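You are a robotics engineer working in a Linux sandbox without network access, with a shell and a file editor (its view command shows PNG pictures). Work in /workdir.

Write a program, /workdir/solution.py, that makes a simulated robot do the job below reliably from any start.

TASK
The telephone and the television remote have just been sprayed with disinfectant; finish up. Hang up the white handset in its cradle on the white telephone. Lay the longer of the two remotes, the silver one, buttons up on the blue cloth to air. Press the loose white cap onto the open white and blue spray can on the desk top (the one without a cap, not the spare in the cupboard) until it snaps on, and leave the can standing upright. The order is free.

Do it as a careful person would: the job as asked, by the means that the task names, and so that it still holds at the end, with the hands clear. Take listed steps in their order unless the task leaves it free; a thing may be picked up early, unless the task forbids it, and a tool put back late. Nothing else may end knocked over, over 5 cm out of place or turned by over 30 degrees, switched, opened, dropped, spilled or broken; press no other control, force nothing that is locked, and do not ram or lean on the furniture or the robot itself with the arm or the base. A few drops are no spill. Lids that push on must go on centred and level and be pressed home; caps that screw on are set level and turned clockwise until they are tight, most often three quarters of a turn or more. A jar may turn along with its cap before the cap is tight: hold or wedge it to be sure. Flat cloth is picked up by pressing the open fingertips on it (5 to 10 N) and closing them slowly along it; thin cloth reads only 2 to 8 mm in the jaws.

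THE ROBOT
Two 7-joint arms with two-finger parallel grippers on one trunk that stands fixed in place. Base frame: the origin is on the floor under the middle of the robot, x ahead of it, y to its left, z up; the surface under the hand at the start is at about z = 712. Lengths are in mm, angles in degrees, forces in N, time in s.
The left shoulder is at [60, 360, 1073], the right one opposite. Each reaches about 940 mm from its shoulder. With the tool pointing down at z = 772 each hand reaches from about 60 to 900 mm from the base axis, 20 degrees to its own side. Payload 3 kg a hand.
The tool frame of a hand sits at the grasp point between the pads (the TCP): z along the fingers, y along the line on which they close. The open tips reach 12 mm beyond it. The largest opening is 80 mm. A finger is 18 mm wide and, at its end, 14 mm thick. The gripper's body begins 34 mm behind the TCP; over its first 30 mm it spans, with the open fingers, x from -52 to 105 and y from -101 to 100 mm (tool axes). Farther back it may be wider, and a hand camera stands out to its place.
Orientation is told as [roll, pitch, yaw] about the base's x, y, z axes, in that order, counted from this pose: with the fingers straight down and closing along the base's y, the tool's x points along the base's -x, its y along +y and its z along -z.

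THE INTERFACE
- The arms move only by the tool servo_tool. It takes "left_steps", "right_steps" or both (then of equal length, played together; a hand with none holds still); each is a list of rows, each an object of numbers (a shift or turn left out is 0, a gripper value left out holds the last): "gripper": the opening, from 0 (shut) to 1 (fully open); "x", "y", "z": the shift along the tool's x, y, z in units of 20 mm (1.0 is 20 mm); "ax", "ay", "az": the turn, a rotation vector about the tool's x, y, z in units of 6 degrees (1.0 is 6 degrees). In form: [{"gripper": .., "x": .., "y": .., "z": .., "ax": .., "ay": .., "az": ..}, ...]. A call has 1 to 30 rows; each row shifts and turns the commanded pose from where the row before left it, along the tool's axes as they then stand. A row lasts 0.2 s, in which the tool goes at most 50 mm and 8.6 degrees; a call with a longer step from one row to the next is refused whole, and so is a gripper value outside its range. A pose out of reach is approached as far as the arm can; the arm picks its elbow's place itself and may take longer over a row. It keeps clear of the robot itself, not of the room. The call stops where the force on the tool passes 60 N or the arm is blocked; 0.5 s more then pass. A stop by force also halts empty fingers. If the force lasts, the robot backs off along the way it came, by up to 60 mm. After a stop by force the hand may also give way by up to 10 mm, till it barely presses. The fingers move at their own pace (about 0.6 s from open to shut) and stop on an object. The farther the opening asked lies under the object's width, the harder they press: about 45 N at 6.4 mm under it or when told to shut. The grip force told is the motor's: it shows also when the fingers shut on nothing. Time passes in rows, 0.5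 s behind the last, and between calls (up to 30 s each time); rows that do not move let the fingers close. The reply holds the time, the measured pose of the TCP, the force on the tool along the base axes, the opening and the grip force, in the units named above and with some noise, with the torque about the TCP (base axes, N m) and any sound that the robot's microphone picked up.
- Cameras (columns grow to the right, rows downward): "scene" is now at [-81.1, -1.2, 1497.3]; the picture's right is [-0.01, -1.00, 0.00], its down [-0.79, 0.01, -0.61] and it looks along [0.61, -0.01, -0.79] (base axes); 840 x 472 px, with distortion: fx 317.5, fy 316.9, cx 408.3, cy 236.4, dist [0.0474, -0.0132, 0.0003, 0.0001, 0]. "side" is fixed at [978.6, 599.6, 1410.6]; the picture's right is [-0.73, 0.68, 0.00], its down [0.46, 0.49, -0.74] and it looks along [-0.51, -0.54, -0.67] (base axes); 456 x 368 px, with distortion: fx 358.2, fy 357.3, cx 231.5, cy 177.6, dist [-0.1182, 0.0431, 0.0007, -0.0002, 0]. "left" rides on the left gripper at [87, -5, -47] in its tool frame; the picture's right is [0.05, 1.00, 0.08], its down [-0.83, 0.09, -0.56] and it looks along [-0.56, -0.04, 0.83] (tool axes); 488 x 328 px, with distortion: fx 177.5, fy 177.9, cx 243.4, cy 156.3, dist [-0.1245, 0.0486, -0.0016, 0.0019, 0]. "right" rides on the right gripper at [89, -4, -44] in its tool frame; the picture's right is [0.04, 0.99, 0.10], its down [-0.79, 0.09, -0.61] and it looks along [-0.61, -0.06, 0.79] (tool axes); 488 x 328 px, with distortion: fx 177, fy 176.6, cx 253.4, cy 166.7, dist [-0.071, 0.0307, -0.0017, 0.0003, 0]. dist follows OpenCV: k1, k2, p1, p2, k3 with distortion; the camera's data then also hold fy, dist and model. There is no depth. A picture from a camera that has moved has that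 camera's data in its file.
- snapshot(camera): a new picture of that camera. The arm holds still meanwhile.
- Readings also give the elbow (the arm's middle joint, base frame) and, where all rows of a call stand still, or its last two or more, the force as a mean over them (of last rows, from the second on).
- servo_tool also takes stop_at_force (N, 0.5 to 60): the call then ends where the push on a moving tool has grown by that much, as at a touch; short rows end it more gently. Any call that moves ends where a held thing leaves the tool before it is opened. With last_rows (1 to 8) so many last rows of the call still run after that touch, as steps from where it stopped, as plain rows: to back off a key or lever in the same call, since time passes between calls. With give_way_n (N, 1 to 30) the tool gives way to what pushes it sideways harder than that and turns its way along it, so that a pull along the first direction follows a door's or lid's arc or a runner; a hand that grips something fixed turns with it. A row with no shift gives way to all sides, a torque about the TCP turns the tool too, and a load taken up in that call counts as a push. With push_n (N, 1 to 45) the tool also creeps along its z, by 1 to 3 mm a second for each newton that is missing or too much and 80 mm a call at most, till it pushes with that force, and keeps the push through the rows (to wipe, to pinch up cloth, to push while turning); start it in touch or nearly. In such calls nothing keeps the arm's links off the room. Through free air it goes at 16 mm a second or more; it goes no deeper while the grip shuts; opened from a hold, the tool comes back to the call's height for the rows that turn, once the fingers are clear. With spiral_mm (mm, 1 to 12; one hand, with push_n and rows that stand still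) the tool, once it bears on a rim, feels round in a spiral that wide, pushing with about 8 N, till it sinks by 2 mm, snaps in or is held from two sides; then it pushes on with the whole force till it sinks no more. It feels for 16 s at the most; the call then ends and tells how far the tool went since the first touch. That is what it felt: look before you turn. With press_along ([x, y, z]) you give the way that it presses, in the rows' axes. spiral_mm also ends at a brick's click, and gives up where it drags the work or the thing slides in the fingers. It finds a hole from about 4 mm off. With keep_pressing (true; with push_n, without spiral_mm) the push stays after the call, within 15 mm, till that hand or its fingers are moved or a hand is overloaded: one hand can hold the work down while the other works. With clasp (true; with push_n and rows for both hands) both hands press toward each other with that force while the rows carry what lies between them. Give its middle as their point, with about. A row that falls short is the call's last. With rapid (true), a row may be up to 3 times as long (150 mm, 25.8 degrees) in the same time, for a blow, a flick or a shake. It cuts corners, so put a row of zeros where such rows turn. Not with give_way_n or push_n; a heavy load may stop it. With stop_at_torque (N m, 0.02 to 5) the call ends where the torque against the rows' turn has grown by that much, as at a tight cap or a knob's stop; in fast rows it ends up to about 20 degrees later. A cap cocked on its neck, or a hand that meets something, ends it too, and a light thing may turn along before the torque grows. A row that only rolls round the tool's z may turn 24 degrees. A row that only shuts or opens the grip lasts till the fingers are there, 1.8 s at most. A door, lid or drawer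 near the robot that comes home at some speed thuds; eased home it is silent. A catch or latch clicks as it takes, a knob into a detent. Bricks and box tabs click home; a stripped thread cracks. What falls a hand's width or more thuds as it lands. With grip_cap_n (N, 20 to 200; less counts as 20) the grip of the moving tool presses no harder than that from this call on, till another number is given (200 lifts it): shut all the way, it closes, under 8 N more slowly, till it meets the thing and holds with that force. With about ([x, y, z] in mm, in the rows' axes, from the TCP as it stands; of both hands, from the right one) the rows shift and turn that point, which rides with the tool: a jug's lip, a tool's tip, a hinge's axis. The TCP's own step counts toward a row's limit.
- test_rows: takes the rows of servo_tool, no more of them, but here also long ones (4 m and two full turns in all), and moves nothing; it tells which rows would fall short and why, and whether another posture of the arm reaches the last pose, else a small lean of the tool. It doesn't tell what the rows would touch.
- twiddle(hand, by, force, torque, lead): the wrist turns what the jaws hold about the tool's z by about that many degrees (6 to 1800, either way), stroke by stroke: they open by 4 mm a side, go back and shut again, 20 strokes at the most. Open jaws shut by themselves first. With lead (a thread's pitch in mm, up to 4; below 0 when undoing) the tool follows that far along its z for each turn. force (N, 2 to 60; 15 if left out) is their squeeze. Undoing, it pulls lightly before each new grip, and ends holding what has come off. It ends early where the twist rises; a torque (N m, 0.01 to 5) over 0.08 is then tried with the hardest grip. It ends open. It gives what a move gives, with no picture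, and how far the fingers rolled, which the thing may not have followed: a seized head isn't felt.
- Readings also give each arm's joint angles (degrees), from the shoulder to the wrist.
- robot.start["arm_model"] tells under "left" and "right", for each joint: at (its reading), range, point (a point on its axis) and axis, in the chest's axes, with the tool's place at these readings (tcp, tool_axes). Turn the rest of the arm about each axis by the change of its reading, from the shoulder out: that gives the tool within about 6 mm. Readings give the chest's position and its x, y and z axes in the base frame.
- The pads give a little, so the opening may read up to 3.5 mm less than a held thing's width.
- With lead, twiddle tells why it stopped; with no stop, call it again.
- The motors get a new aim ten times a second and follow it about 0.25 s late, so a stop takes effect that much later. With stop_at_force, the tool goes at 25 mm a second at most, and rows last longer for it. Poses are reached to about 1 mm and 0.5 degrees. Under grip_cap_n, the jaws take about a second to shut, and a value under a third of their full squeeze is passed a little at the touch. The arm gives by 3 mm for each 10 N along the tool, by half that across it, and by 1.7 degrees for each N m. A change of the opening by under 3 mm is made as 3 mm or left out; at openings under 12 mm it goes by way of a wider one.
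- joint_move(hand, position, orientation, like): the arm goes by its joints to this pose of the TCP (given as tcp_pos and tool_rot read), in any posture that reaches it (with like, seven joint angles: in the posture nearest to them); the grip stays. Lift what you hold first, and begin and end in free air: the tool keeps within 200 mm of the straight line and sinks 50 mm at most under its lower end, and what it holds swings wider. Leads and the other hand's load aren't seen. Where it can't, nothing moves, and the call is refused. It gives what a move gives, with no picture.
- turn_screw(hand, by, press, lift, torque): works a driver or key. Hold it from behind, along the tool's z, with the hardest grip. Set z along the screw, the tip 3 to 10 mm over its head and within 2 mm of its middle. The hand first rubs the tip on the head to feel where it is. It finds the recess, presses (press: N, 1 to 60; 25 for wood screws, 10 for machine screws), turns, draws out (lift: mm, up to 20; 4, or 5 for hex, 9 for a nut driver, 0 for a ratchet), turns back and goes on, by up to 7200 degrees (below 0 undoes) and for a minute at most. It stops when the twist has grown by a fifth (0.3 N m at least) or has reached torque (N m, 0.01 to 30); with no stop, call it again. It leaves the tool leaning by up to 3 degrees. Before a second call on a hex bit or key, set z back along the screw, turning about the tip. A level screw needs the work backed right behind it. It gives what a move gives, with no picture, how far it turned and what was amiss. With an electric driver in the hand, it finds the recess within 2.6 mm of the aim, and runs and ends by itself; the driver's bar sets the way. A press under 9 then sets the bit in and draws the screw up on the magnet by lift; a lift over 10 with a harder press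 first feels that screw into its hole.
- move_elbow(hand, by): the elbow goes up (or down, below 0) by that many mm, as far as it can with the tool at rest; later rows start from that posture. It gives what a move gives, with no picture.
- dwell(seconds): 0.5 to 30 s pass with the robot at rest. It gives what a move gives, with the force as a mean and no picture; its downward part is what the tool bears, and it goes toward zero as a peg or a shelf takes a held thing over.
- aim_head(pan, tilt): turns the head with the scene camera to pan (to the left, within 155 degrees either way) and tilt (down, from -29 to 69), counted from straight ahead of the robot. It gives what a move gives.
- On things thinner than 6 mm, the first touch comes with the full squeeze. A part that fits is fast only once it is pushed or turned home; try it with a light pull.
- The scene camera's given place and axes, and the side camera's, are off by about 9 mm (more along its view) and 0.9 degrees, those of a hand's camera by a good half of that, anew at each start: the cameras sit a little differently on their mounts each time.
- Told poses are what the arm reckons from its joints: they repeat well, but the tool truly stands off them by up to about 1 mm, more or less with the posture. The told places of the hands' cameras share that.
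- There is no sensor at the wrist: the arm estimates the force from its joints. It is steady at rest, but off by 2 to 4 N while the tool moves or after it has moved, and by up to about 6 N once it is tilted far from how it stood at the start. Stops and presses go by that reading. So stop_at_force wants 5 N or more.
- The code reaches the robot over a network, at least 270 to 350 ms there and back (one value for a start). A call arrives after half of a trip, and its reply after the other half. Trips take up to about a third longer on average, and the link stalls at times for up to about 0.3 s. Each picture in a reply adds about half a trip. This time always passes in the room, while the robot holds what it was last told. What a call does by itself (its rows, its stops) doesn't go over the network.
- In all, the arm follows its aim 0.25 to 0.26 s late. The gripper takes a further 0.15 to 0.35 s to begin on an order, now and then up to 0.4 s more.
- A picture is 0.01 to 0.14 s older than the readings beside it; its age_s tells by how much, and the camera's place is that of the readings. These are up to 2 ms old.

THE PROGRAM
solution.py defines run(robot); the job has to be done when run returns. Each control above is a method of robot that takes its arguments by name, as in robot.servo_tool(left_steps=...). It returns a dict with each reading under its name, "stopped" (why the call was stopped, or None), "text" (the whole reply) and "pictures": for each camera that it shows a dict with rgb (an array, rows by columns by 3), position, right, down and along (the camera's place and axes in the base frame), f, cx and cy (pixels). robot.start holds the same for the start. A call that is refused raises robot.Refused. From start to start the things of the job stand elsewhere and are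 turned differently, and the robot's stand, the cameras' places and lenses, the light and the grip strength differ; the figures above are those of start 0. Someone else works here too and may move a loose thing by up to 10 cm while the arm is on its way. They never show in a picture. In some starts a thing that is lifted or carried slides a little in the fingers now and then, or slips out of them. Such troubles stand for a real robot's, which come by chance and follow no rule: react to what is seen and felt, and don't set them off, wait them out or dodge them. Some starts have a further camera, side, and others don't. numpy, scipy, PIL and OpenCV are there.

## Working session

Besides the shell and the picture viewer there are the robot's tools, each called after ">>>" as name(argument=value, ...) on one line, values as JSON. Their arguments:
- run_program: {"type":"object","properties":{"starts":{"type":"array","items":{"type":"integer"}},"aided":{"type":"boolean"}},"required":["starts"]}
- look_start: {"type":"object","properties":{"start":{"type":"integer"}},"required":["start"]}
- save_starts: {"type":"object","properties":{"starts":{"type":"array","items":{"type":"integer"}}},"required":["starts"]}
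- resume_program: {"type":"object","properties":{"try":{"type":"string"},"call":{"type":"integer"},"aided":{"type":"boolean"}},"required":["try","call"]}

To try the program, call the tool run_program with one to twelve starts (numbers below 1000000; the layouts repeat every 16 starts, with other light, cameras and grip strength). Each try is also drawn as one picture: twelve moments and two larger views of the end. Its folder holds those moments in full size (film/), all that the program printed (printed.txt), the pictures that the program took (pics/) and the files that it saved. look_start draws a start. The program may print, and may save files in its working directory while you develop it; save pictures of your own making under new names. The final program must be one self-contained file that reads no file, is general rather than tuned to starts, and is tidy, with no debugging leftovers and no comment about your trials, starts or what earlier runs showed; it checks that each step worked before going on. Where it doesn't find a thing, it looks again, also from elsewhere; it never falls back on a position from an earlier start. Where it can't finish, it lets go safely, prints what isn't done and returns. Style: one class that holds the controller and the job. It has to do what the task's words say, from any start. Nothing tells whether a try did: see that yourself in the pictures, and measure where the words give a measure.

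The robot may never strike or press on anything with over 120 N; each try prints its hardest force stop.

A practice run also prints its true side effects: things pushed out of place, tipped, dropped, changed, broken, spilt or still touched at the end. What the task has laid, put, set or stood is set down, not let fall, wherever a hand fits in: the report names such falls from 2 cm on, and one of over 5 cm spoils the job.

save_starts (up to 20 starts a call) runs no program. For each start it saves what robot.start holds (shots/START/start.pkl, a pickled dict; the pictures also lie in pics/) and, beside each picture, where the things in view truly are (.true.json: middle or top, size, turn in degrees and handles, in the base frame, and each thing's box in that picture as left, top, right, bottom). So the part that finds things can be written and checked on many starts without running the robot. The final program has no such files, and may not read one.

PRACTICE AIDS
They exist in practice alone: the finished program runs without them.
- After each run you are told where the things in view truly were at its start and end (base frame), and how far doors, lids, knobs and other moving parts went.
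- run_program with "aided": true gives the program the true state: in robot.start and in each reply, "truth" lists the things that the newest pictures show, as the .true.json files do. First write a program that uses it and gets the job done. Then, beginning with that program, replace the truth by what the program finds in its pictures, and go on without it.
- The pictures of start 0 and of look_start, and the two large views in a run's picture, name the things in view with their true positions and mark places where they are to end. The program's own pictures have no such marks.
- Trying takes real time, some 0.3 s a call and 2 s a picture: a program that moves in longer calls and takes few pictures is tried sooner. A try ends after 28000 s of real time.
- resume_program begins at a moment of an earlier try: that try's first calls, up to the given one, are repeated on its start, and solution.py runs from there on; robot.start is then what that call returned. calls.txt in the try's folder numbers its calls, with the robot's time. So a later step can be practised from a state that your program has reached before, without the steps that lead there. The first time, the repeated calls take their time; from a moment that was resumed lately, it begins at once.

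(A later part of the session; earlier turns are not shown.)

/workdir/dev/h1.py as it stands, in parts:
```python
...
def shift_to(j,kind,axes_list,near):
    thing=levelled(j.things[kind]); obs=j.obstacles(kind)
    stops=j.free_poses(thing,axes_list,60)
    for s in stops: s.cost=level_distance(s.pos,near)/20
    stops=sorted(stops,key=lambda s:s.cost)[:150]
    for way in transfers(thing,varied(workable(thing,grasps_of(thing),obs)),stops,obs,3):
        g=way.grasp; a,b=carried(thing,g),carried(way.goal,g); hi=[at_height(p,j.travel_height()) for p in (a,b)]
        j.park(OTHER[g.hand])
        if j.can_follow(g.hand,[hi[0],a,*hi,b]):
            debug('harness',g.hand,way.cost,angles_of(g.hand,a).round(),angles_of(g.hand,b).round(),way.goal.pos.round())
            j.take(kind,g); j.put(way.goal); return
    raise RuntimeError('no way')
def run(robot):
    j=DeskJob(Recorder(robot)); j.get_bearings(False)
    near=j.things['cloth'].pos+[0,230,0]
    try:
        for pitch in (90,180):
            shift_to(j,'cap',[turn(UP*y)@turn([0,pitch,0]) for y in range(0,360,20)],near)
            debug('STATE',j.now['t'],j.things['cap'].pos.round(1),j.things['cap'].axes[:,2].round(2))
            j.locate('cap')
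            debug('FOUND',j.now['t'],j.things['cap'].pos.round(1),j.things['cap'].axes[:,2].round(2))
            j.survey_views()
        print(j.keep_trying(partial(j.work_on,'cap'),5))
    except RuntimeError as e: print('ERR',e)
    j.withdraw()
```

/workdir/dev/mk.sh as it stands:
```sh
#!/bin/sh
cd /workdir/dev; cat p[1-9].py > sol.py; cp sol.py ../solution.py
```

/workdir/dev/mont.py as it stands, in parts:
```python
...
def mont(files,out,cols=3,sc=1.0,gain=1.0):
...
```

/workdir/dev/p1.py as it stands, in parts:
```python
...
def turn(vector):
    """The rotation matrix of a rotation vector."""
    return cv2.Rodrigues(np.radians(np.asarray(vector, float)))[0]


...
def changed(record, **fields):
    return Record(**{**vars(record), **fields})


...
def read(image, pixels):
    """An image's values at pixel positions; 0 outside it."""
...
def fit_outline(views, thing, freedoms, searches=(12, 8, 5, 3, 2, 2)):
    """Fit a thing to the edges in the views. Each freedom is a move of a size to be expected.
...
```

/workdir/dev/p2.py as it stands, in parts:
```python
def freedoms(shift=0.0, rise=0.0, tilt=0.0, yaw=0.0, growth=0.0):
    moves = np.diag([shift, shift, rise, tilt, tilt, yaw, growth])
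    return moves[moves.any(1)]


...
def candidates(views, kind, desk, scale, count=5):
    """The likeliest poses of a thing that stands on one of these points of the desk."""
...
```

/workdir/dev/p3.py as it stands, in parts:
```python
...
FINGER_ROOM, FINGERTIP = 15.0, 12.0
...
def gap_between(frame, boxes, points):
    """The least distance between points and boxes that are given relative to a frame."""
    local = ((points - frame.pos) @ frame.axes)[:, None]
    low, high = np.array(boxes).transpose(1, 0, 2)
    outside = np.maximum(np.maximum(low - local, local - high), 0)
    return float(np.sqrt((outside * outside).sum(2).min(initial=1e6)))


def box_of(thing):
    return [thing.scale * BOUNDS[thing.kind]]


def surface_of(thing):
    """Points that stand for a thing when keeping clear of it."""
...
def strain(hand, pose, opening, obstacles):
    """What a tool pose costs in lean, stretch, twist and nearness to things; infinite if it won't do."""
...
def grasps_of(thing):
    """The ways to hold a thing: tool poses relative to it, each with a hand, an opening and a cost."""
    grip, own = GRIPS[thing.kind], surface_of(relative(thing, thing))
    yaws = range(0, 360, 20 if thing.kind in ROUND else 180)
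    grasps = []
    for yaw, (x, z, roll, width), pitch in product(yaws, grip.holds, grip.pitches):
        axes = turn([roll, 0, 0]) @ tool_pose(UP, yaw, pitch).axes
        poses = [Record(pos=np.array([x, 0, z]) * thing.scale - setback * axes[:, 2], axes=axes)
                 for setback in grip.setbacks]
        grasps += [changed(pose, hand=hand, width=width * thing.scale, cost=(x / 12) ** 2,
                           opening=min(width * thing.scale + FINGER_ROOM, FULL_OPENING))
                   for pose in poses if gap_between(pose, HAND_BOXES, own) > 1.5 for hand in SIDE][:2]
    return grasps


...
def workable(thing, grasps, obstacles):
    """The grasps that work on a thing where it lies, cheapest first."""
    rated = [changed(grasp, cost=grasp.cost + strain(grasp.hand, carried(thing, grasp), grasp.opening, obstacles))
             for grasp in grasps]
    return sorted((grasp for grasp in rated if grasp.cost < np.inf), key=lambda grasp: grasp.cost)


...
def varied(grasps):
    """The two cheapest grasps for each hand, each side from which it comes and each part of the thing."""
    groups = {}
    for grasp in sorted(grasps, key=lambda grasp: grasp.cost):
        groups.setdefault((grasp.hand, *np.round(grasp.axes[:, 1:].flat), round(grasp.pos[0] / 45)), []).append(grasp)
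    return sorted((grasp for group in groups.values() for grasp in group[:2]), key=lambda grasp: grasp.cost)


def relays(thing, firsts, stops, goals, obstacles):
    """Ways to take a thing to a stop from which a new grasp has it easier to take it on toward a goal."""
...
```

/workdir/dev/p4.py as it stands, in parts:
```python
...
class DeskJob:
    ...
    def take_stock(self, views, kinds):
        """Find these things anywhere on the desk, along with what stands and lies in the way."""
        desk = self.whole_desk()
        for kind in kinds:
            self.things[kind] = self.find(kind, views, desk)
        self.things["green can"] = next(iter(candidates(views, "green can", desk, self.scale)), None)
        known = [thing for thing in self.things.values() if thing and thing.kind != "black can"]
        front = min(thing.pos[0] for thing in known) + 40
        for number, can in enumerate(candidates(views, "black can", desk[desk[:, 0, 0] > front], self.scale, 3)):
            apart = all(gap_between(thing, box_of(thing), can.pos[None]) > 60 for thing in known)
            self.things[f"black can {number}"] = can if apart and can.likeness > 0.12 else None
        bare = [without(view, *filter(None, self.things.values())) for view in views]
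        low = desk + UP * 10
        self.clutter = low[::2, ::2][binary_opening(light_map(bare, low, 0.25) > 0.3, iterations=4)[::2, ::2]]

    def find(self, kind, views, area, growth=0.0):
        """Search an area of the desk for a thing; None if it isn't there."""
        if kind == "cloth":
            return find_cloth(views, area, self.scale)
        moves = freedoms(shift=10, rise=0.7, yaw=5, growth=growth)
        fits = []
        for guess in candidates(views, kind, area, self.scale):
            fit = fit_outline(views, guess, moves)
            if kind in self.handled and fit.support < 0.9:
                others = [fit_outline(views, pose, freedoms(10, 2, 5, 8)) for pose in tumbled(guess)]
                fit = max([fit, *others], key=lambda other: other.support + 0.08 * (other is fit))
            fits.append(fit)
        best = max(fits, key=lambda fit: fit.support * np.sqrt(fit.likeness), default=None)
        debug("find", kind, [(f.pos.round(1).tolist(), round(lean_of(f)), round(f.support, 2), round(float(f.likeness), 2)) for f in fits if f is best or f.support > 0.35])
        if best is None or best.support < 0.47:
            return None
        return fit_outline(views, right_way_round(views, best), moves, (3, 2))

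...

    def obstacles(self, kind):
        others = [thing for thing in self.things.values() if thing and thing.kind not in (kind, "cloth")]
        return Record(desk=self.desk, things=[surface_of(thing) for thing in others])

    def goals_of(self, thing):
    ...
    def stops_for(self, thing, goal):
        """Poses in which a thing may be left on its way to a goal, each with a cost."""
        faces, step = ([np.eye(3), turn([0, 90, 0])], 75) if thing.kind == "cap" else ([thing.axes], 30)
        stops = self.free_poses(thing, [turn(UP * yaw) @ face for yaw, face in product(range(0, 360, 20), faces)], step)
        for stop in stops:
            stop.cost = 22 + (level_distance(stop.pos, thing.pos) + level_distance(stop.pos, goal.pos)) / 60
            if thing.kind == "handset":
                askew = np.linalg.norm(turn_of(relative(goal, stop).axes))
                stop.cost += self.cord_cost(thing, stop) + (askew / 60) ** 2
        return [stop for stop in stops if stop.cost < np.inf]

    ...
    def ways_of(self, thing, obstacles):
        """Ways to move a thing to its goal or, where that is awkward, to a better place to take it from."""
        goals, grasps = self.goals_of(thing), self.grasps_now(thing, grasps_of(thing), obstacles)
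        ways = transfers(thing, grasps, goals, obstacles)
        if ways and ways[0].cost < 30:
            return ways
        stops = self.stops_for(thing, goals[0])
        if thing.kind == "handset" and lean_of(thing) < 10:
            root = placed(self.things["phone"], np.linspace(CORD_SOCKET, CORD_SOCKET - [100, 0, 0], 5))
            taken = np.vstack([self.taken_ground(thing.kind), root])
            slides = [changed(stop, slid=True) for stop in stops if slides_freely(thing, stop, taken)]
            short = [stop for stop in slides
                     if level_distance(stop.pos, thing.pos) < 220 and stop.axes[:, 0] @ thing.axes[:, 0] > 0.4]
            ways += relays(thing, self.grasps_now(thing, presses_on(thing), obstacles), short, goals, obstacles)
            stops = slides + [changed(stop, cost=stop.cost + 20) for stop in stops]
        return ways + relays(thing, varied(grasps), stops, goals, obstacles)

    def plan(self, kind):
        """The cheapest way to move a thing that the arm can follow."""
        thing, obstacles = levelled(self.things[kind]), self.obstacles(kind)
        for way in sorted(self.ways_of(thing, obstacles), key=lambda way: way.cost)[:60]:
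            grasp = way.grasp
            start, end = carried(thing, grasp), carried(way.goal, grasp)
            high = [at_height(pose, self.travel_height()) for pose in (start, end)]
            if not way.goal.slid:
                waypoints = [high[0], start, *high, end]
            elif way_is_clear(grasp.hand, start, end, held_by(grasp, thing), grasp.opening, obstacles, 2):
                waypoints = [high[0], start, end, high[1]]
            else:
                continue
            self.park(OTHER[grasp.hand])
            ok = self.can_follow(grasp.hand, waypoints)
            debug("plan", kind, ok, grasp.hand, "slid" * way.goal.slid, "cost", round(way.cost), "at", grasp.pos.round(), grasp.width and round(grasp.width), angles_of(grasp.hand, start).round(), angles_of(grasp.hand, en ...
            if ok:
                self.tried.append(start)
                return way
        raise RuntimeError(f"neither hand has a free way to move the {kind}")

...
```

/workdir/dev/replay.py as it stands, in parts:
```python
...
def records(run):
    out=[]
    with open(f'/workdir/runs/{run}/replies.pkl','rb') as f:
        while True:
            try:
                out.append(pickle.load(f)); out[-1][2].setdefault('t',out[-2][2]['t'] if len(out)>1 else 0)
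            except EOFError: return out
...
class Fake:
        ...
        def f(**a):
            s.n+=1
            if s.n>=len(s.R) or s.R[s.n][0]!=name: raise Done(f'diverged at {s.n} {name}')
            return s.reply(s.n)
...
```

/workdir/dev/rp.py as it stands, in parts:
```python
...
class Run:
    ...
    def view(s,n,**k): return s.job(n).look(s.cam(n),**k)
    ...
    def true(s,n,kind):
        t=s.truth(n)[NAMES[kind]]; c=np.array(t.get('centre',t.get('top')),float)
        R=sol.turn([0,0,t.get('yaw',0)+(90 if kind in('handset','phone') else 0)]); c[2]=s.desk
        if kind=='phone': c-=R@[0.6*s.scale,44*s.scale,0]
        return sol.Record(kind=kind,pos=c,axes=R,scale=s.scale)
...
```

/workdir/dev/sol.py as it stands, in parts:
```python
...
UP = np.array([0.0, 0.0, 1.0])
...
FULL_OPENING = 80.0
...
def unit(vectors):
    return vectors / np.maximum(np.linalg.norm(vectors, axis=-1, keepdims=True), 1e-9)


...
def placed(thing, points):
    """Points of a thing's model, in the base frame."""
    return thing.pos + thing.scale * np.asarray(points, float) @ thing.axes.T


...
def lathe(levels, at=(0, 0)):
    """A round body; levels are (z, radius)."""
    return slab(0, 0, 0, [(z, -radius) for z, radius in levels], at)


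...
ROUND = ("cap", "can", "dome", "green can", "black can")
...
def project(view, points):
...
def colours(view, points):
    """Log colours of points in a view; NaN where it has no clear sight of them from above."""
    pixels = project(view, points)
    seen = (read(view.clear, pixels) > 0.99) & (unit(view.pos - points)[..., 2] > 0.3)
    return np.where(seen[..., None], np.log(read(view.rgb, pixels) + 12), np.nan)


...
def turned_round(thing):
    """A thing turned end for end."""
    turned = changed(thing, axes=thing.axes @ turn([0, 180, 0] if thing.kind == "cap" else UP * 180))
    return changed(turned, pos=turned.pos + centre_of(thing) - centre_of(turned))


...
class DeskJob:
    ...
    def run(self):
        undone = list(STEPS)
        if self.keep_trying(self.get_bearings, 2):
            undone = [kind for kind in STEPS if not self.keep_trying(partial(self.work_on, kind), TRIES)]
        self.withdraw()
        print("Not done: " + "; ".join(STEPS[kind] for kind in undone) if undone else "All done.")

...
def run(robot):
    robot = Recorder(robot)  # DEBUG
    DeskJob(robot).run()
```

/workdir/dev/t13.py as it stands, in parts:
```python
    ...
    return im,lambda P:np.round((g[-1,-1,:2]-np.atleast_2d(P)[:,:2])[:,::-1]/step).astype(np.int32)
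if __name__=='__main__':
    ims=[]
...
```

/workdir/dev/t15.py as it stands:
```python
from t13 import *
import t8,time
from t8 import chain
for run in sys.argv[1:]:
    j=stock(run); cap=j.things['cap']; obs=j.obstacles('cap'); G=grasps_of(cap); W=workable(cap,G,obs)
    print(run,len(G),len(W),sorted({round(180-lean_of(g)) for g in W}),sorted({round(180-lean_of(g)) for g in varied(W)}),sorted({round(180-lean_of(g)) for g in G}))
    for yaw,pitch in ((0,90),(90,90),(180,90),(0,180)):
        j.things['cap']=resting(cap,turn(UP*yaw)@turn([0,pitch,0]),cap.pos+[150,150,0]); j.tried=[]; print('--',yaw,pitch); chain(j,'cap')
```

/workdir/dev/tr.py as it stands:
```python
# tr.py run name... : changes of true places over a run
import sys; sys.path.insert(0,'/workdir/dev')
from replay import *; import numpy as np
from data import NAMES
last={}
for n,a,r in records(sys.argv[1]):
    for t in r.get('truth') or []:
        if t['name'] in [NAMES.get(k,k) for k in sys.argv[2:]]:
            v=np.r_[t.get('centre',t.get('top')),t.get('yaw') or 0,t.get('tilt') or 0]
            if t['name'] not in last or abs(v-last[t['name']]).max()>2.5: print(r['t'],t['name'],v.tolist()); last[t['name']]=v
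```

```bash
cd /workdir/dev && python - <<'E'
s=open('p3.py').read()
s=s.replace('''        grasps += [changed(pose, hand=hand, width=width * thing.scale, cost=(x / 12) ** 2,
                           opening=min(width * thing.scale + FINGER_ROOM, FULL_OPENING))
''','''        grasps += [changed(pose, hand=hand, yaw=yaw, width=width * thing.scale, cost=(x / 12) ** 2,
                           opening=min(width * thing.scale + FINGER_ROOM, FULL_OPENING))
''')
s=s.replace('''            continue
        cost = grasp.cost + goal.cost + strain(''','''            continue
        if thing.kind in ROUND:
            goal = changed(goal, axes=goal.axes @ turn(UP * -grasp.yaw))
        cost = grasp.cost + goal.cost + strain(''')
open('p3.py','w').write(s)
s=open('p4.py').read()
s=s.replace('''faces, step = ([np.eye(3), turn([0, 90, 0])], 75) if''','''faces, step = ([turn([0, pitch, 0]) for pitch in (0, 90, -90)], 75) if''')
s=s.replace("        return ways + relays(thing, varied(grasps), stops, goals, obstacles)","        return ways + relays(thing, grasps if thing.kind in ROUND else varied(grasps), stops, goals, obstacles)")
old=s[s.index("        moves = freedoms(shift=10, rise=0.7"):s.index("            fit = fit_outline(views, guess, moves)")]
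new='''        moves = freedoms(shift=10, rise=0.7, yaw=5, growth=growth)
        fits = []
        for guess in candidates(views, kind, area, self.scale):
            if kind in ROUND and any(gap_between(other, box_of(other), guess.pos[None] + 10 * UP) == 0
                                     for other in self.others(kind)):
                continue
'''
s=s.replace(old,new)
s=s.replace('''    def obstacles(self, kind):
        others = [thing for thing in self.things.values() if thing and thing.kind not in (kind, "cloth")]
        return Record(desk=self.desk, things=[surface_of(thing) for thing in others])
''','''    def others(self, kind):
        return [thing for thing in self.things.values() if thing and thing.kind not in (kind, "cloth")]

    def obstacles(self, kind):
        return Record(desk=self.desk, things=[surface_of(thing) for thing in self.others(kind)])
''')
s=s.replace('''        for kind in kinds:
            self.things[kind] = self.find(kind, views, desk)
        self.things["green can"] = next(iter(candidates(views, "green can", desk, self.scale)), None)
''','''        self.things["green can"] = next(iter(candidates(views, "green can", desk, self.scale)), None)
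        for kind in kinds:
            self.things[kind] = self.find(kind, views, desk)
''')
s=s.replace("best.support < 0.47:",'best.support < (0.33 if kind == "can" else 0.47):')
open('p4.py','w').write(s)
s=open('h1.py').read()
s=s.replace("varied(workable(thing,grasps_of(thing),obs))","workable(thing,grasps_of(thing),obs)").replace("[turn(UP*y)@turn([0,pitch,0]) for y in range(0,360,20)]","[turn(UP*y)@turn([0,k*pitch,0]) for y in range(0,360,20) for k in (1,-1)]").replace("[:150]","[:400]")
open('h1.py','w').write(s)
E
sh mk.sh; time python t15.py 017_start100 017_start107; cp h1.py ../solution.py
```

```text
017_start100 1080 109 [0, 12, 24, 36, 48, 60] [0, 12, 24, 36, 48, 60] [0, 12, 24, 36, 48, 60, 72, 84, 96, 108, 120, 132, 144, 156, 168, 180]
-- 0 90
right  cost 26 at [-6.  0. 30.] 59 [ 0. 30.  0.] [ 20. -60.   0.] to [ 666. -313.  945.] 20 0 can 670 385
-- 90 90
right  cost 26 at [-6.  0. 30.] 59 [90. 30. -0.] [100. -60.  -0.] to [ 666. -313.  945.] 100 0 can 640 570
-- 180 90
right  cost 26 at [-5.  0. 31.] 59 [180.  42.   0.] [140. -48.   0.] to [ 666. -313.  945.] 140 0 can 481 666
-- 0 180
neither hand has a free way to move the cap
   8.1 s
017_start107 1080 87 [0, 12, 24, 36, 48] [0, 12, 24, 36, 48] [0, 12, 24, 36, 48, 60, 72, 84, 96, 108, 120, 132, 144, 156, 168, 180]
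-- 0 90
right  cost 27 at [-2.  0. 25.] 54 [ 0. 30.  0.] [ 60. -60.  -0.] to [ 787. -193.  860.] 60 0 can 665 568
-- 90 90
right  cost 32 at [-2.  0. 25.] 54 [90. 30. -0.] [ 60. -60.  -0.] to [ 787. -193.  860.] 60 0 can 659 568
   8.2 s
-- 180 90
right  cost 26 at [-1.  0. 26.] 54 [180.  42.   0.] [100. -48.  -0.] to [ 787. -193.  860.] 100 0 can 516 668
-- 0 180
neither hand has a free way to move the cap
   9.5 s
real	0m33.710s
user	0m33.833s
sys	0m0.152s
```

```bash
cd /workdir/dev && sed -i 's/for pitch in (0, 90, -90)\], 75)/for pitch in (0, 108, -108)], 75)/' p4.py && sed -i 's/for pitch in (90,180):/for pitch in (72,162):/' h1.py && sed -i 's/for yaw,pitch in .*:/for yaw,pitch in ((0,180),):/' t15.py && sh mk.sh; time python t15.py 017_start100 017_start107; cp h1.py ../solution.py
```

```text
017_start100 1080 109 [0, 12, 24, 36, 48, 60] [0, 12, 24, 36, 48, 60] [0, 12, 24, 36, 48, 60, 72, 84, 96, 108, 120, 132, 144, 156, 168, 180]
-- 0 180
left  cost 99 at [ 1.  0. 25.] 59 [-20. -24.   0.] [60. 48. -0.] to [539. 176. 834.] -70 108 None 495 472
left  cost 35 at [ 6.  2. 30.] 59 [-120.   48.    0.] [-20. -60.   0.] to [ 666. -313.  945.] 140 0 can 440 688
   13.4 s
017_start107 1080 87 [0, 12, 24, 36, 48] [0, 12, 24, 36, 48] [0, 12, 24, 36, 48, 60, 72, 84, 96, 108, 120, 132, 144, 156, 168, 180]
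-- 0 180
right  cost 114 at [ 1.  1. 23.] 54 [120.  48.   0.] [120. -24.   0.] to [552. 215. 758.] -160 108 None 644 665
left  cost 53 at [ 1.  1. 25.] 54 [120.  48.  -0.] [-60. -60.   0.] to [ 787. -193.  860.] 60 0 can 376 707
   16.2 s
real	0m32.626s
user	0m32.676s
sys	0m0.111s
```

>>> run_program(starts=[100,107], aided=true)

```text
start 100: the program ran to its end; ended at 322 s after 151 calls; force stops 1, the hardest at 60 N; side effects: tv remote lies mostly off the cloth; picture: runs/018_start100/film.png
truly, at the start (base frame, mm): telephone handset middle [877.0, -158.0, 815.0], turned -151.0 degrees; telephone cradle top [798.0, 206.0, 828.0], turned -85.0 degrees; television remote middle [479.0, -511.0, 804.0], turned 87.0 degrees; blue screen cloth middle [500.0, 15.0, 796.0], its own corners [[576.0, 104.0, 796.0], [416.0, 90.0, 795.0], [429.0, -69.0, 795.0], [588.0, -55.0, 795.0]], 100% lying open; disinfectant spray can middle [667.0, -313.0, 880.0], turned -82.0 degrees; black cleaner cap middle [612.0, -616.0, 965.0], turned 180.0 degrees; disinfectant spray button middle [667.0, -313.0, 978.0], slid to -0.0 (shut 0.0, open 3.0); green fogger cap middle [579.0, -147.0, 931.0], turned -170.0 degrees; television remote channel down button middle [492.0, -466.0, 817.0], slid to -0.0 (shut 0.0, open 1.0); television remote channel up button middle [493.0, -447.0, 817.0], slid to -0.0 (shut 0.0, open 1.0); television remote number three button middle [494.0, -491.0, 817.0], slid to -0.0 (shut 0.0, open 1.0); black screen cleaner can middle [612.0, -616.0, 872.0], turned 180.0 degrees; television remote number two button middle [480.0, -491.0, 817.0], slid to -0.0 (shut 0.0, open 1.0); television remote volume down button middle [469.0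, -465.0, 817.0], slid to -0.0 (shut 0.0, open 1.0); television remote number six button middle [493.0, -511.0, 817.0], slid to -0.0 (shut 0.0, open 1.0); television remote volume up button middle [470.0, -445.0, 817.0], slid to -0.0 (shut 0.0, open 1.0)
truly, at the end (base frame, mm): telephone handset middle [877.0, -158.0, 815.0], turned -151.0 degrees; telephone cradle top [798.0, 206.0, 828.0], turned -85.0 degrees; television remote middle [479.0, -511.0, 804.0], turned 87.0 degrees; blue screen cloth middle [500.0, 15.0, 796.0], its own corners [[576.0, 104.0, 796.0], [416.0, 90.0, 795.0], [429.0, -69.0, 795.0], [588.0, -55.0, 795.0]], 100% lying open; disinfectant spray can middle [667.0, -313.0, 880.0], turned -82.0 degrees; black cleaner cap middle [612.0, -616.0, 965.0], turned 180.0 degrees; stereo power button middle [565.0, 594.0, 886.0], slid to -0.0 (shut 0.0, open 2.0); stereo tuning knob middle [577.0, 655.0, 897.0], turned to 0.0 degrees (shut 0.0, open 270.0); television remote last channel button middle [475.0, -573.0, 817.0], slid to -0.0 (shut 0.0, open 1.0); stereo source button middle [599.0, 597.0, 886.0], slid to -0.0 (shut 0.0, open 2.0); television remote volume down button middle [469.0, -465.0, 817.0], slid to -0.0 (shut 0.0, open 1.0); television remote volume up button middle [470.0, -445.0, 817.0], slid to -0.0 (shut 0.0, open 1.0); television remote channel down button middle [492.0, -466.0, 817.0], slid to -0.0 (shut 0.0, open 1.0); black screen cleaner can middle [612.0, -616.0, 872.0], turned 180.0 degrees; television remote channel up button middle [493.0, -447.0, 817.0], slid to -0.0 (shut 0.0, open 1.0)
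truly, parts that move: disinfectant spray button slides from 0 (shut) to 3 (open) mm: -0 at the start, -0 to -0 on the way, -0 at the end; television remote channel down button slides from 0 (shut) to 1 (open) mm: -0 at the start, -0 to -0 on the way, -0 at the end; television remote channel up button slides from 0 (shut) to 1 (open) mm: -0 at the start, -0 to -0 on the way, -0 at the end; television remote number three button slides from 0 (shut) to 1 (open) mm: -0 at the start, -0 to -0 on the way, -0 at the end; television remote number two button slides from 0 (shut) to 1 (open) mm: -0 at the start, -0 to -0 on the way, -0 at the end; television remote volume down button slides from 0 (shut) to 1 (open) mm: -0 at the start, -0 to -0 on the way, -0 at the end; television remote number six button slides from 0 (shut) to 1 (open) mm: -0 at the start, -0 to -0 on the way, -0 at the end; television remote volume up button slides from 0 (shut) to 1 (open) mm: -0 at the start, -0 to -0 on the way, -0 at the end
ERR stopped in row 3 (left hand): the force on the tool passed its limit at 60 N (the readings are from after the stop); the commanded pose is now the measured one

start 107: the program ran to its end; ended at 402 s after 199 calls; force stops 0; side effects: tv remote lies mostly off the cloth; picture: runs/018_start107/film.png
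truly, at the start (base frame, mm): telephone handset middle [757.0, -57.0, 740.0], turned 105.0 degrees; telephone cradle top [759.0, 191.0, 751.0], turned -96.0 degrees; television remote middle [353.0, -327.0, 730.0], turned 74.0 degrees; blue screen cloth middle [457.0, 66.0, 722.0], its own corners [[540.0, 135.0, 722.0], [392.0, 148.0, 721.0], [378.0, 2.0, 721.0], [525.0, -12.0, 721.0]], 100% lying open; disinfectant spray can middle [787.0, -194.0, 800.0], turned -42.0 degrees; black cleaner cap middle [454.0, -527.0, 878.0], turned 169.0 degrees; black screen cleaner can middle [454.0, -527.0, 792.0], turned 169.0 degrees; card case lid middle [468.0, -419.0, 729.0], turned to -0.0 degrees (shut 0.0, open 115.0); metal card case middle [469.0, -420.0, 723.0], turned -134.0 degrees; order sheet middle [616.0, -443.0, 719.0], its own corners [[729.0, -315.0, 719.0], [520.0, -302.0, 719.0], [503.0, -571.0, 719.0], [712.0, -584.0, 719.0]], 100% lying open; disinfectant spray button middle [787.0, -194.0, 890.0], slid to -0.0 (shut 0.0, open 2.0); green fogger cap middle [514.0, -89.0, 846.0], turned -145.0 degrees; black memory stick middle [494.0, -515.0, 724.0], turned 176.0 degrees; telephone redial key middle [704.0, 133.0, 753.0], slid to -0.0 (shut 0.0, open 2.0); telephone flash key middle [701.0, 102.0, 753.0], slid to -0.0 (shut 0.0, open 2.0); telephone number zero key middle [729.0, 115.0, 753.0], slid to -0.0 (shut 0.0, open 2.0)
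truly, at the end (base frame, mm): telephone handset middle [757.0, -57.0, 740.0], turned 105.0 degrees; telephone cradle top [759.0, 191.0, 751.0], turned -96.0 degrees; television remote middle [353.0, -327.0, 730.0], turned 74.0 degrees; blue screen cloth middle [457.0, 66.0, 722.0], its own corners [[540.0, 135.0, 722.0], [392.0, 148.0, 721.0], [378.0, 2.0, 721.0], [525.0, -12.0, 721.0]], 100% lying open; disinfectant spray can middle [787.0, -194.0, 800.0], turned -42.0 degrees; black cleaner cap middle [454.0, -527.0, 878.0], turned 169.0 degrees; black screen cleaner can middle [454.0, -527.0, 792.0], turned 169.0 degrees; stereo power button middle [611.0, 582.0, 805.0], slid to -0.0 (shut 0.0, open 2.0)
truly, parts that move: card case lid turns from 0 (shut) to 115 (open) degrees: -0 at the start, -0 to -0 on the way, -0 at the end; disinfectant spray button slides from 0 (shut) to 2 (open) mm: -0 at the start, -0 to -0 on the way, -0 at the end; telephone redial key slides from 0 (shut) to 2 (open) mm: -0 at the start, -0 to -0 on the way, -0 at the end; telephone flash key slides from 0 (shut) to 2 (open) mm: -0 at the start, -0 to -0 on the way, -0 at the end; telephone number zero key slides from 0 (shut) to 2 (open) mm: -0 at the start, -0 to -0 on the way, -0 at the end; left mouse button slides from 0 (shut) to 1 (open) mm: -0 at the start, -0 to -0 on the way, -0 at the end; mouse wheel turns from 0 (shut) to 360 (open) degrees: 0 at the start, 0 to 0 on the way, 0 at the end; right mouse button slides from 0 (shut) to 1 (open) mm: -0 at the start, -0 to -0 on the way, -0 at the end
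ERR the left hand did not get where it was sent
```

```bash
cd /workdir/runs && for s in 100 107; do echo "== $s"; grep -v "^load\|^eased\|^press\|^find [^c]" 018_start$s/debug.txt | tail -n +5| cut -c1-170; python ../dev/tr.py 018_start$s cap | tail -30 | cut -d' ' -f1,5-; done
```

```text
== 100
harness left 11.880532294891815 [-156.   48.    0.] [-160.  -24.    0.] [522. 239. 821.]
follow 117.2 cap [ 452.9 -143.5  791.8] [ 0.  -0.2  0. ] 3.9 lean 0.0 1.0 34
follow 125.8 cap [ 452.7 -143.6  791.8] [-0.2 -0.1  0. ] 4.0 lean 0.0 1.0 66
follow 130.7 cap [ 452.9 -143.9  791.8] [ 0.2 -0.3  0. ] 3.9 lean 0.0 0.96 100
take cap 58.7 58.8 66.7 [-0.1 -0.1 -0.1]
carry 152.5 87 [-0.8, 0.2, -0.1]
touch 166.1 cap True [0.4 0.5 0.2] [-0.9, -1.0, 1.7]
put 167.6 cap [0.4 0.5 0.3] [-2.0, -0.7, 6.9]
STATE 178.8 [522.1 239.5 821.5] [0.89 0.33 0.3 ]
follow 199.8 cap [524.8 232.5 823.3] [ 2.6 -7.   1.8] -72.8 lean 91.2 0.98 137
FOUND 199.8 [524.8 232.5 823.3] [ 0.94  0.34 -0.02]
harness left 18.63210106785232 [-157.   53.    4.] [-160.  -18.    0.] [548. 260. 846.]
follow 287.2 cap [524.9 233.1 823.3] [0.1 0.6 0. ] -72.8 lean 91.2 0.95 39
follow 295.8 cap [525.6 232.6 823.3] [ 0.7 -0.6  0. ] -72.6 lean 91.2 1.0 75
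follow 300.6 cap [526.  232.3 823.3] [ 0.4 -0.2  0. ] -72.5 lean 91.2 1.0 115
56.3 [453.0, -143.0, 816.0, -161.0, 0.0]
141.3 [454.0, -143.0, 846.0, -161.0, 0.0]
144.0 [453.0, -144.0, 873.0, -161.0, 0.0]
151.2 [544.0, 247.0, 873.0, -174.0, 72.0]
158.5 [544.0, 247.0, 849.0, -176.0, 72.0]
166.1 [544.0, 248.0, 829.0, -175.0, 72.0]
169.4 [546.0, 245.0, 822.0, -22.0, 91.0]
171.8 [548.0, 241.0, 822.0, -65.0, 91.0]
== 107
harness right 15.532656684248165 [117.  48.  -0.] [120. -24.   0.] [471. 281. 746.]
follow 105.7 cap [391.1 -67.4 718.3] [-0.4 -0.1  0. ] -2.6 lean 0.0 1.0 39
follow 114.0 cap [391.1 -67.  718.3] [0.  0.4 0. ] -2.6 lean 0.0 1.0 74
follow 119.1 cap [391.1 -67.3 718.3] [-0.1 -0.3  0. ] -2.6 lean 0.0 1.0 115
take cap 55.0 54.3 22.3 [ 0.1 -0.3 -0.3]
carry 140.3 79 [1.1, -0.2, -0.9]
touch 154.2 cap True [ 0.2 -0.4  0.6] [-0.5, -0.2, 0.7]
put 155.7 cap [ 0.3 -0.3  0.7] [-1.7, -2.2, 6.3]
STATE 166.7 [471.4 280.4 746.6] [ 0.48 -0.82  0.31]
follow 187.9 cap [469.6 274.6 746.9] [-1.9 -5.9  0.4] 30.1 lean 89.2 0.99 148
FOUND 187.9 [469.6 274.6 746.9] [ 0.51 -0.86  0.01]
missed right 197.8 [ 2.6 -0.6  3.1] [-0.3  0.1  0.1] [ 330. -600. 1150.]
harness left 22.51335493648834 [-60. -19.   2.] [-40.  54.   0.] [494. 309. 769.]
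follow 277.6 cap [469.6 275.4 746.9] [0.  0.8 0. ] 30.1 lean 89.2 1.0 61
follow 285.8 cap [469.9 276.1 746.9] [0.3 0.7 0. ] 30.3 lean 89.2 1.0 91
follow 290.9 cap [470.  276.  746.9] [ 0.1 -0.   0. ] 29.6 lean 89.2 1.0 114
take cap 55.0 54.3 22.0 [ 0.7  0.3 -0.4]
carry 311.0 75 [2.8, 1.6, 1.2]
touch 323.7 cap True [0.5 0.2 1.6] [2.0, 3.3, 1.1]
put 325.2 cap [ 0.7 -0.1  1.6] [0.8, 3.6, 7.5]
STATE 336.5 [495.1 308.8 770.4] [ 0.23 -0.19 -0.95]
follow 358.7 cap [501.2 302.4 766.2] [ 6.1 -6.4 -4.3] 80.0 lean 177.7 0.89 131
FOUND 358.7 [501.2 302.4 766.2] [-0.03 -0.03 -1.  ]
missed left 391.5 [-68.4 122.9  -0.3] [-19.1  20.6  83.3] [482. -31. 988.]
missed left 394.3 [-64.2 119.7  -0.6] [-18.1  19.9  80.4] [482. -31. 988.]
54.6 [392.0, -68.0, 741.0, 174.0, 0.0]
129.8 [392.0, -68.0, 770.0, 174.0, 0.0]
132.5 [392.0, -68.0, 796.0, 174.0, 0.0]
139.0 [482.0, 262.0, 795.0, -161.0, 72.0]
146.5 [482.0, 262.0, 771.0, -161.0, 71.0]
154.2 [483.0, 262.0, 752.0, -161.0, 71.0]
157.6 [481.0, 255.0, 746.0, -149.0, 91.0]
301.5 [482.0, 255.0, 776.0, -149.0, 92.0]
304.1 [482.0, 256.0, 791.0, -149.0, 92.0]
309.6 [499.0, 303.0, 794.0, -110.0, 165.0]
312.6 [499.0, 304.0, 790.0, -110.0, 162.0]
316.4 [499.0, 303.0, 767.0, -110.0, 162.0]
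323.7 [500.0, 304.0, 748.0, -110.0, 162.0]
```

```bash
cd /workdir/dev && cat > jj.py <<'E'
# jj.py run hand t0 t1
import sys; sys.path.insert(0,'/workdir/dev')
from replay import *; import numpy as np
np.set_printoptions(suppress=True,precision=0,linewidth=200)
h=sys.argv[2]; I=lambda a:np.round(a).astype(int).tolist()
for n,a,r in records(sys.argv[1]):
    if float(sys.argv[3])<=r['t']<=float(sys.argv[4]) and (h+'_steps' in a or a.get('hand')==h) and n!='test_rows':
        print(r['t'],I(r[h+'_tcp_pos']),I(r[h+'_tool_rot']),'J',I(r[h+'_joint angles']),'E',I(r[h+'_elbow']),'F',I(r[h+'_force']),(r.get('stopped') or '')[:60],[ (k,v) for k,v in r.items() if 'allow' in k] if len(sys.argv)>5 else '')
E
python jj.py 018_start100 left 280 312; echo; python jj.py 018_start107 left 10 60;  python jj.py 018_start107 left 336 400; echo; python jj.py 015_start8 right 200 290; python - <<'E'
from replay import *
m=records('018_start107')[0][2]['arm_model']['left']; print([j['range'] for j in m['joints']] if 'joints' in m else m)
E
```

```text
283.0 [539, 255, 1062] [3, 51, -151] J [-14, -21, 27, 150, -71, 22, -75] E [25, 313, 1394] F [1, -4, 1]  
284.6 [548, 242, 1059] [4, 53, -157] J [-16, -19, 28, 148, -82, 18, -69] E [39, 313, 1395] F [1, -4, 0]  
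287.2 [548, 242, 1059] [4, 53, -157] J [-16, -19, 28, 148, -82, 18, -69] E [39, 313, 1395] F [1, -4, 1]  
294.4 [549, 242, 914] [4, 53, -157] J [-15, 5, 32, 145, -118, 34, -34] E [164, 343, 1382] F [2, -3, 1]  
299.3 [549, 241, 859] [4, 53, -156] J [-14, 15, 32, 144, -126, 42, -27] E [215, 354, 1360] F [2, -4, 0]  
302.6 [549, 241, 846] [4, 53, -156] J [-16, 18, 34, 143, -126, 44, -26] E [228, 360, 1353] F [3, -3, 2]  
305.7 [550, 241, 829] [4, 52, -157] J [-15, 21, 33, 142, -128, 46, -26] E [243, 363, 1343] F [1, -5, 4] stopped in row 3 (left hand): the force on the tool passed i 
309.0 [549, 241, 1060] [4, 52, -156] J [-15, -18, 28, 148, -82, 18, -70] E [40, 314, 1396] F [2, -3, 0]  

18.3 [511, 207, 1027] [0, 15, -92] J [30, -6, -6, 132, -17, 61, -60] E [106, 344, 1396] F [0, 2, 0]  
24.9 [330, 600, 1151] [0, 0, 0] J [-6, -42, -28, 140, -19, 78, -24] E [-99, 382, 1357] F [1, 0, 0]  
33.8 [524, 209, 1021] [0, 10, 0] J [15, -2, 2, 127, 3, 64, 16] E [129, 339, 1392] F [0, 0, 1]  
40.4 [691, 170, 1020] [0, 25, -90] J [18, 28, 7, 86, -26, 78, -57] E [268, 284, 1313] F [0, 2, 0]  
46.8 [672, -30, 1020] [0, 35, -175] J [19, 25, 17, 101, -51, 37, -105] E [244, 269, 1327] F [1, 3, -1]  
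54.6 [482, -31, 1019] [0, 0, -60] J [26, 8, 18, 117, -3, 55, -15] E [159, 285, 1375] F [0, 0, 1]  
336.5 [500, 303, 973] [0, 51, -40] J [71, 34, -62, 112, 1, 95, -38] E [196, 185, 1313] F [2, 3, -1]  
341.0 [508, 335, 987] [0, 15, -117] J [81, -37, -71, 143, -58, 63, -69] E [111, 539, 1341] F [1, 2, 1]  
347.0 [471, 327, 988] [0, 15, -37] J [77, -25, -67, 139, -30, 69, -6] E [110, 478, 1373] F [3, 1, 0]  
353.6 [477, 284, 988] [0, 15, 53] J [65, -20, -58, 143, -4, 55, 65] E [96, 450, 1385] F [2, 1, 2]  
362.8 [330, 600, 1150] [0, 0, 0] J [33, -67, -48, 137, -44, 98, 2] E [-133, 558, 1247] F [2, 1, 0]  
372.2 [521, 209, 988] [0, 10, 0] J [110, -9, -91, 129, -7, 60, 23] E [155, 380, 1385] F [1, 1, 0]  
378.9 [692, 170, 986] [0, 25, -90] J [160, -48, -118, 85, -60, 92, -41] E [329, 383, 1256] F [0, 3, 0]  
385.3 [672, -31, 988] [0, 35, -175] J [163, -50, -111, 99, -89, 61, -92] E [333, 364, 1252] F [1, 2, -2]  
390.1 [623, -29, 988] [0, 26, -145] J [164, -70, -91, 95, -94, 97, -68] E [369, 364, 1178] F [0, 1, 0]  
392.9 [618, -27, 988] [1, 25, -142] J [164, -68, -92, 95, -91, 96, -65] E [366, 364, 1187] F [0, 1, -1]  

218.4 [808, -184, 1090] [0, 15, 125] J [36, 45, -34, 57, 10, 77, -116] E [308, -239, 1247] F [0, 0, -1]  
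224.4 [732, -191, 1090] [0, 15, 45] J [40, 46, -44, 56, 20, 99, -41] E [302, -231, 1250] F [0, 0, -1]  
230.8 [745, -150, 1090] [0, 15, -45] J [38, 48, -48, 55, 44, 99, 46] E [311, -241, 1245] F [0, 0, 0]  
241.0 [330, -599, 1151] [0, 0, 0] J [32, -66, -48, 137, -43, 97, 2] E [-134, -555, 1250] F [0, -1, 0]  
278.1 [807, -185, 1089] [0, 15, 125] J [164, -67, -94, 53, -85, 101, -90] E [365, -362, 1190] F [0, 0, 0]  
281.4 [800, -187, 1090] [0, 15, 118] J [164, -70, -88, 53, -90, 105, -82] E [367, -363, 1184] F [1, -2, -2]  
284.6 [788, -190, 1089] [0, 15, 105] J [164, -69, -89, 54, -88, 108, -70] E [366, -364, 1187] F [0, 0, -1]  
{'at': [16.97, -0.41, 4.68, 118.18, 0.01, 62.27, 21.68], 'range': [[-164.0, 164.0], [-99.0, 99.0], [-164.0, 164.0], [6.0, 174.0], [-164.0, 164.0], [-33.0, 179.0], [-209.0, 119.0]], 'point': [[60.0, 360.0, 0.0], [60.0, 360.0, 0.0], [57.9, 360.7, 316.0], [134.5, 330.2, 316.6], [486.1, 190.7, 210.6], [486.1, 190.7, 210.6], [567.8, 158.3, 103.6]], 'axis': [[0.0, 0.0, -1.0], [0.2919, 0.9565, 0.0], [0.0068, -0.0021, -1.0], [0.369, 0.9294, 0.0006], [-0.8225, 0.3262, 0.466], [0.3689, 0.9295, 0.0004], [0.0006, -0.0006, 1.0]], 'slides': [False, False, False, False, False, False, False], 'tcp': [567.7, 158.4, 3.6], 'tool_axes': [[-1.0, -0.0006, 0.0006], [-0.0006, 1.0, 0.0006], [-0.0006, 0.0006, -1.0]]}
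```

```bash
cd /workdir/dev && cat > t16.py <<'E'
from rp import *
from sol import *
def crops(run,t0,t1,P,half=48,size=130):
    r=Run(run); out=[]
    for n in r.F.snaps:
        if t0<=r.R[n][2]['t']<=t1:
            v=r.view(n); p=project(v,np.array([P],float))[0]
            if not(10<p[0]<v.rgb.shape[1]-10 and 10<p[1]<v.rgb.shape[0]-10) or read(v.clear,p[None])[0]<1: continue
            k=half*v.focal[0]/((P-v.pos)@v.axes[:,2]); g=np.stack(np.meshgrid(*[np.linspace(-k,k,size)]*2),-1)+p
            i=read(v.rgb,g)[...,::-1]; i=np.clip(i*230/np.percentile(i,99),0,255).astype(np.uint8).copy(); cv2.putText(i,f"{r.R[n][2]['t']:.0f}",(2,12),0,0.4,(0,255,255)); out.append(i)
    return out
if __name__=='__main__':
  pad=lambda L:(L+[L[0]*0]*11)[:11]
  mont(pad(crops('018_start100',180,201,[548,241,822])+crops('018_start100',285,301,[548,241,822])+crops('018_start100',202,280,[548,241,822]))+pad(crops('018_start107',168,190,[481,255,746])+crops('018_start107',275,292,[481,255,746])+crops('018_start107',338,360,[501,302,741]))+pad(crops('018_start107',100,120,[392,-68,741])+crops('018_start107',20,90,[392,-68,741])),'v.png',11)
E
python t16.py
```

```text
(no output)
```

View /workdir/dev/v.png

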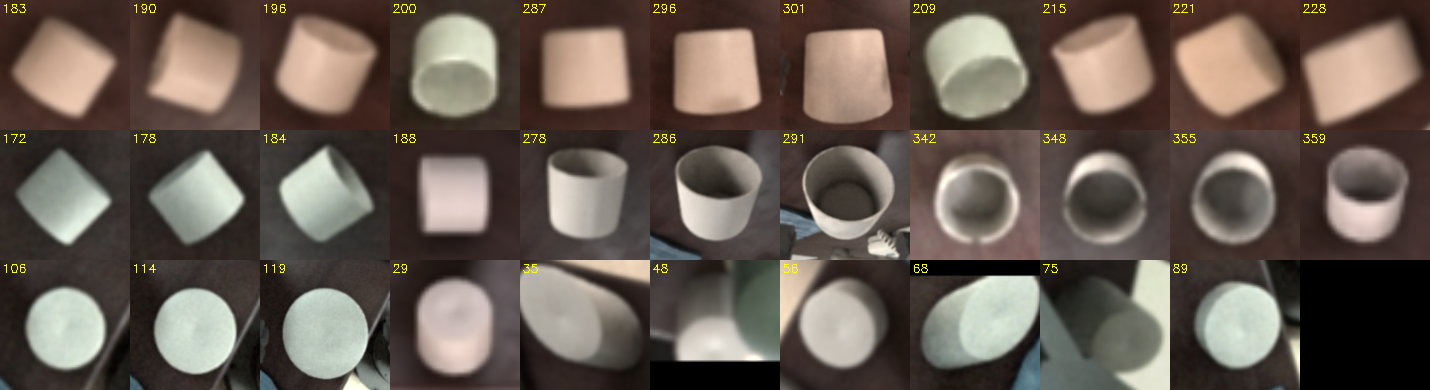

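```bash
cd /workdir/dev && cat > t17.py <<'E'
from rp import *
from sol import *
import glob
def hollowness(view, cap):
    """At the z=0 end."""
    eye = unit((view.pos - cap.pos) @ cap.axes)
    rim = unit(lathe([(0, 1.0)]))
    far = rim[rim @ eye < 0.1]
    tones = colours(view, placed(cap, far * np.array([18, 20, 22, 24, 25, 26, 27])[:, None, None])).mean(2)
    ridge=tones[3:].max(0)-tones[:3].mean(0)
    disc=colours(view, placed(cap, rim * np.array([6,12,18])[:, None, None])).mean(2)
    return np.nanmean(ridge),np.nanpercentile(ridge,75),np.nanstd(disc)
def sample(run,t0,t1,cap,tag):
    r=Run(run); out=[]
    if cap is None: cap=r.true(r.survey[-1],'cap')
    cap.scale=r.scale
    for n in r.F.snaps:
        if t0<=r.R[n][2]['t']<=t1:
            v=r.view(n); f=fit_outline([v],cap,freedoms(2),(3,2,2))
            if f.support<0.75 or f.seen<15: continue
            for name,c in (('open',f),('shut',turned_round(f))):
                e=-unit(v.pos-c.pos)@c.axes[:,2]; res=v.focal[0]/np.linalg.norm(v.pos-c.pos)
                if e>0.25: out.append((name+tag,run[4:],round(r.R[n][2]['t']),round(e,2),round(res,2),*np.round(hollowness(v,c),2)))
    return out
def capat(p,z):
    z=unit(np.array(z,float)); x=unit(np.cross(z,[0.3,0.2,1.0])); return Record(kind='cap',pos=np.array(p,float),axes=np.c_[x,np.cross(z,x),z])
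S=sample('018_start100',180,301,capat([524.8,232.5,823.3],[0.94,0.34,-0.02]),' side')+sample('018_start107',168,292,capat([469.6,274.6,746.9],[0.51,-0.86,0.01]),' side')+sample('018_start107',338,400,capat([501.2,302.4,764],[0,0,-1]),' up')
for s in sorted(S): print(*s)
U=[]
for d in sorted(glob.glob('/workdir/runs/01[568]_*')):
    try: U+=sample(d.split('/')[-1],20,120,None,' up')
    except Exception as e: print(d,e)
A=np.array([u[3:] for u in U],float); print(len(A)); print(np.round(np.nanpercentile(A,[0,50,95,100],axis=0),2).tolist())
E
python t17.py 2>&1 | grep -v Warn
```

```text
  return np.nanmean(ridge),np.nanpercentile(ridge,75),np.nanstd(disc)
  return _nanquantile_unchecked(
open side start100 196 0.3 0.48 -0.08 -0.07 0.03
open side start100 200 0.69 0.41 0.04 0.12 0.05
open side start100 209 0.7 0.41 0.05 0.1 0.05
open side start100 215 0.27 0.5 -0.07 -0.07 0.03
open side start100 268 0.41 0.33 -0.03 0.02 0.07
open side start107 278 0.29 0.7 -0.0 0.0 0.29
open side start107 286 0.56 1.34 0.1 0.12 0.34
open side start107 291 0.81 1.9 0.17 0.24 0.34
open up start107 348 0.93 0.56 0.38 0.43 0.17
open up start107 355 0.94 0.57 0.22 0.24 0.2
open up start107 359 0.75 0.34 0.02 0.06 0.26
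open up start107 367 0.75 0.34 0.0 0.01 0.31
open up start107 374 0.93 0.57 0.26 0.43 0.24
open up start107 380 0.84 0.49 0.28 0.33 0.24
open up start107 387 0.63 0.35 0.08 0.09 0.08
shut side start100 221 0.29 0.44 -0.09 -0.08 0.09
shut side start107 216 0.29 0.47 -0.09 -0.07 0.07
shut side start107 222 0.72 0.37 -0.08 -0.03 0.11
shut side start107 263 0.63 0.41 -0.09 -0.07 0.1
80
[[0.56, 0.31, -0.14, -0.11, 0.02], [0.79, 0.48, -0.03, 0.0, 0.05], [0.99, 0.69, 0.02, 0.05, 0.08], [1.0, 1.79, 0.04, 0.11, 0.09]]
```

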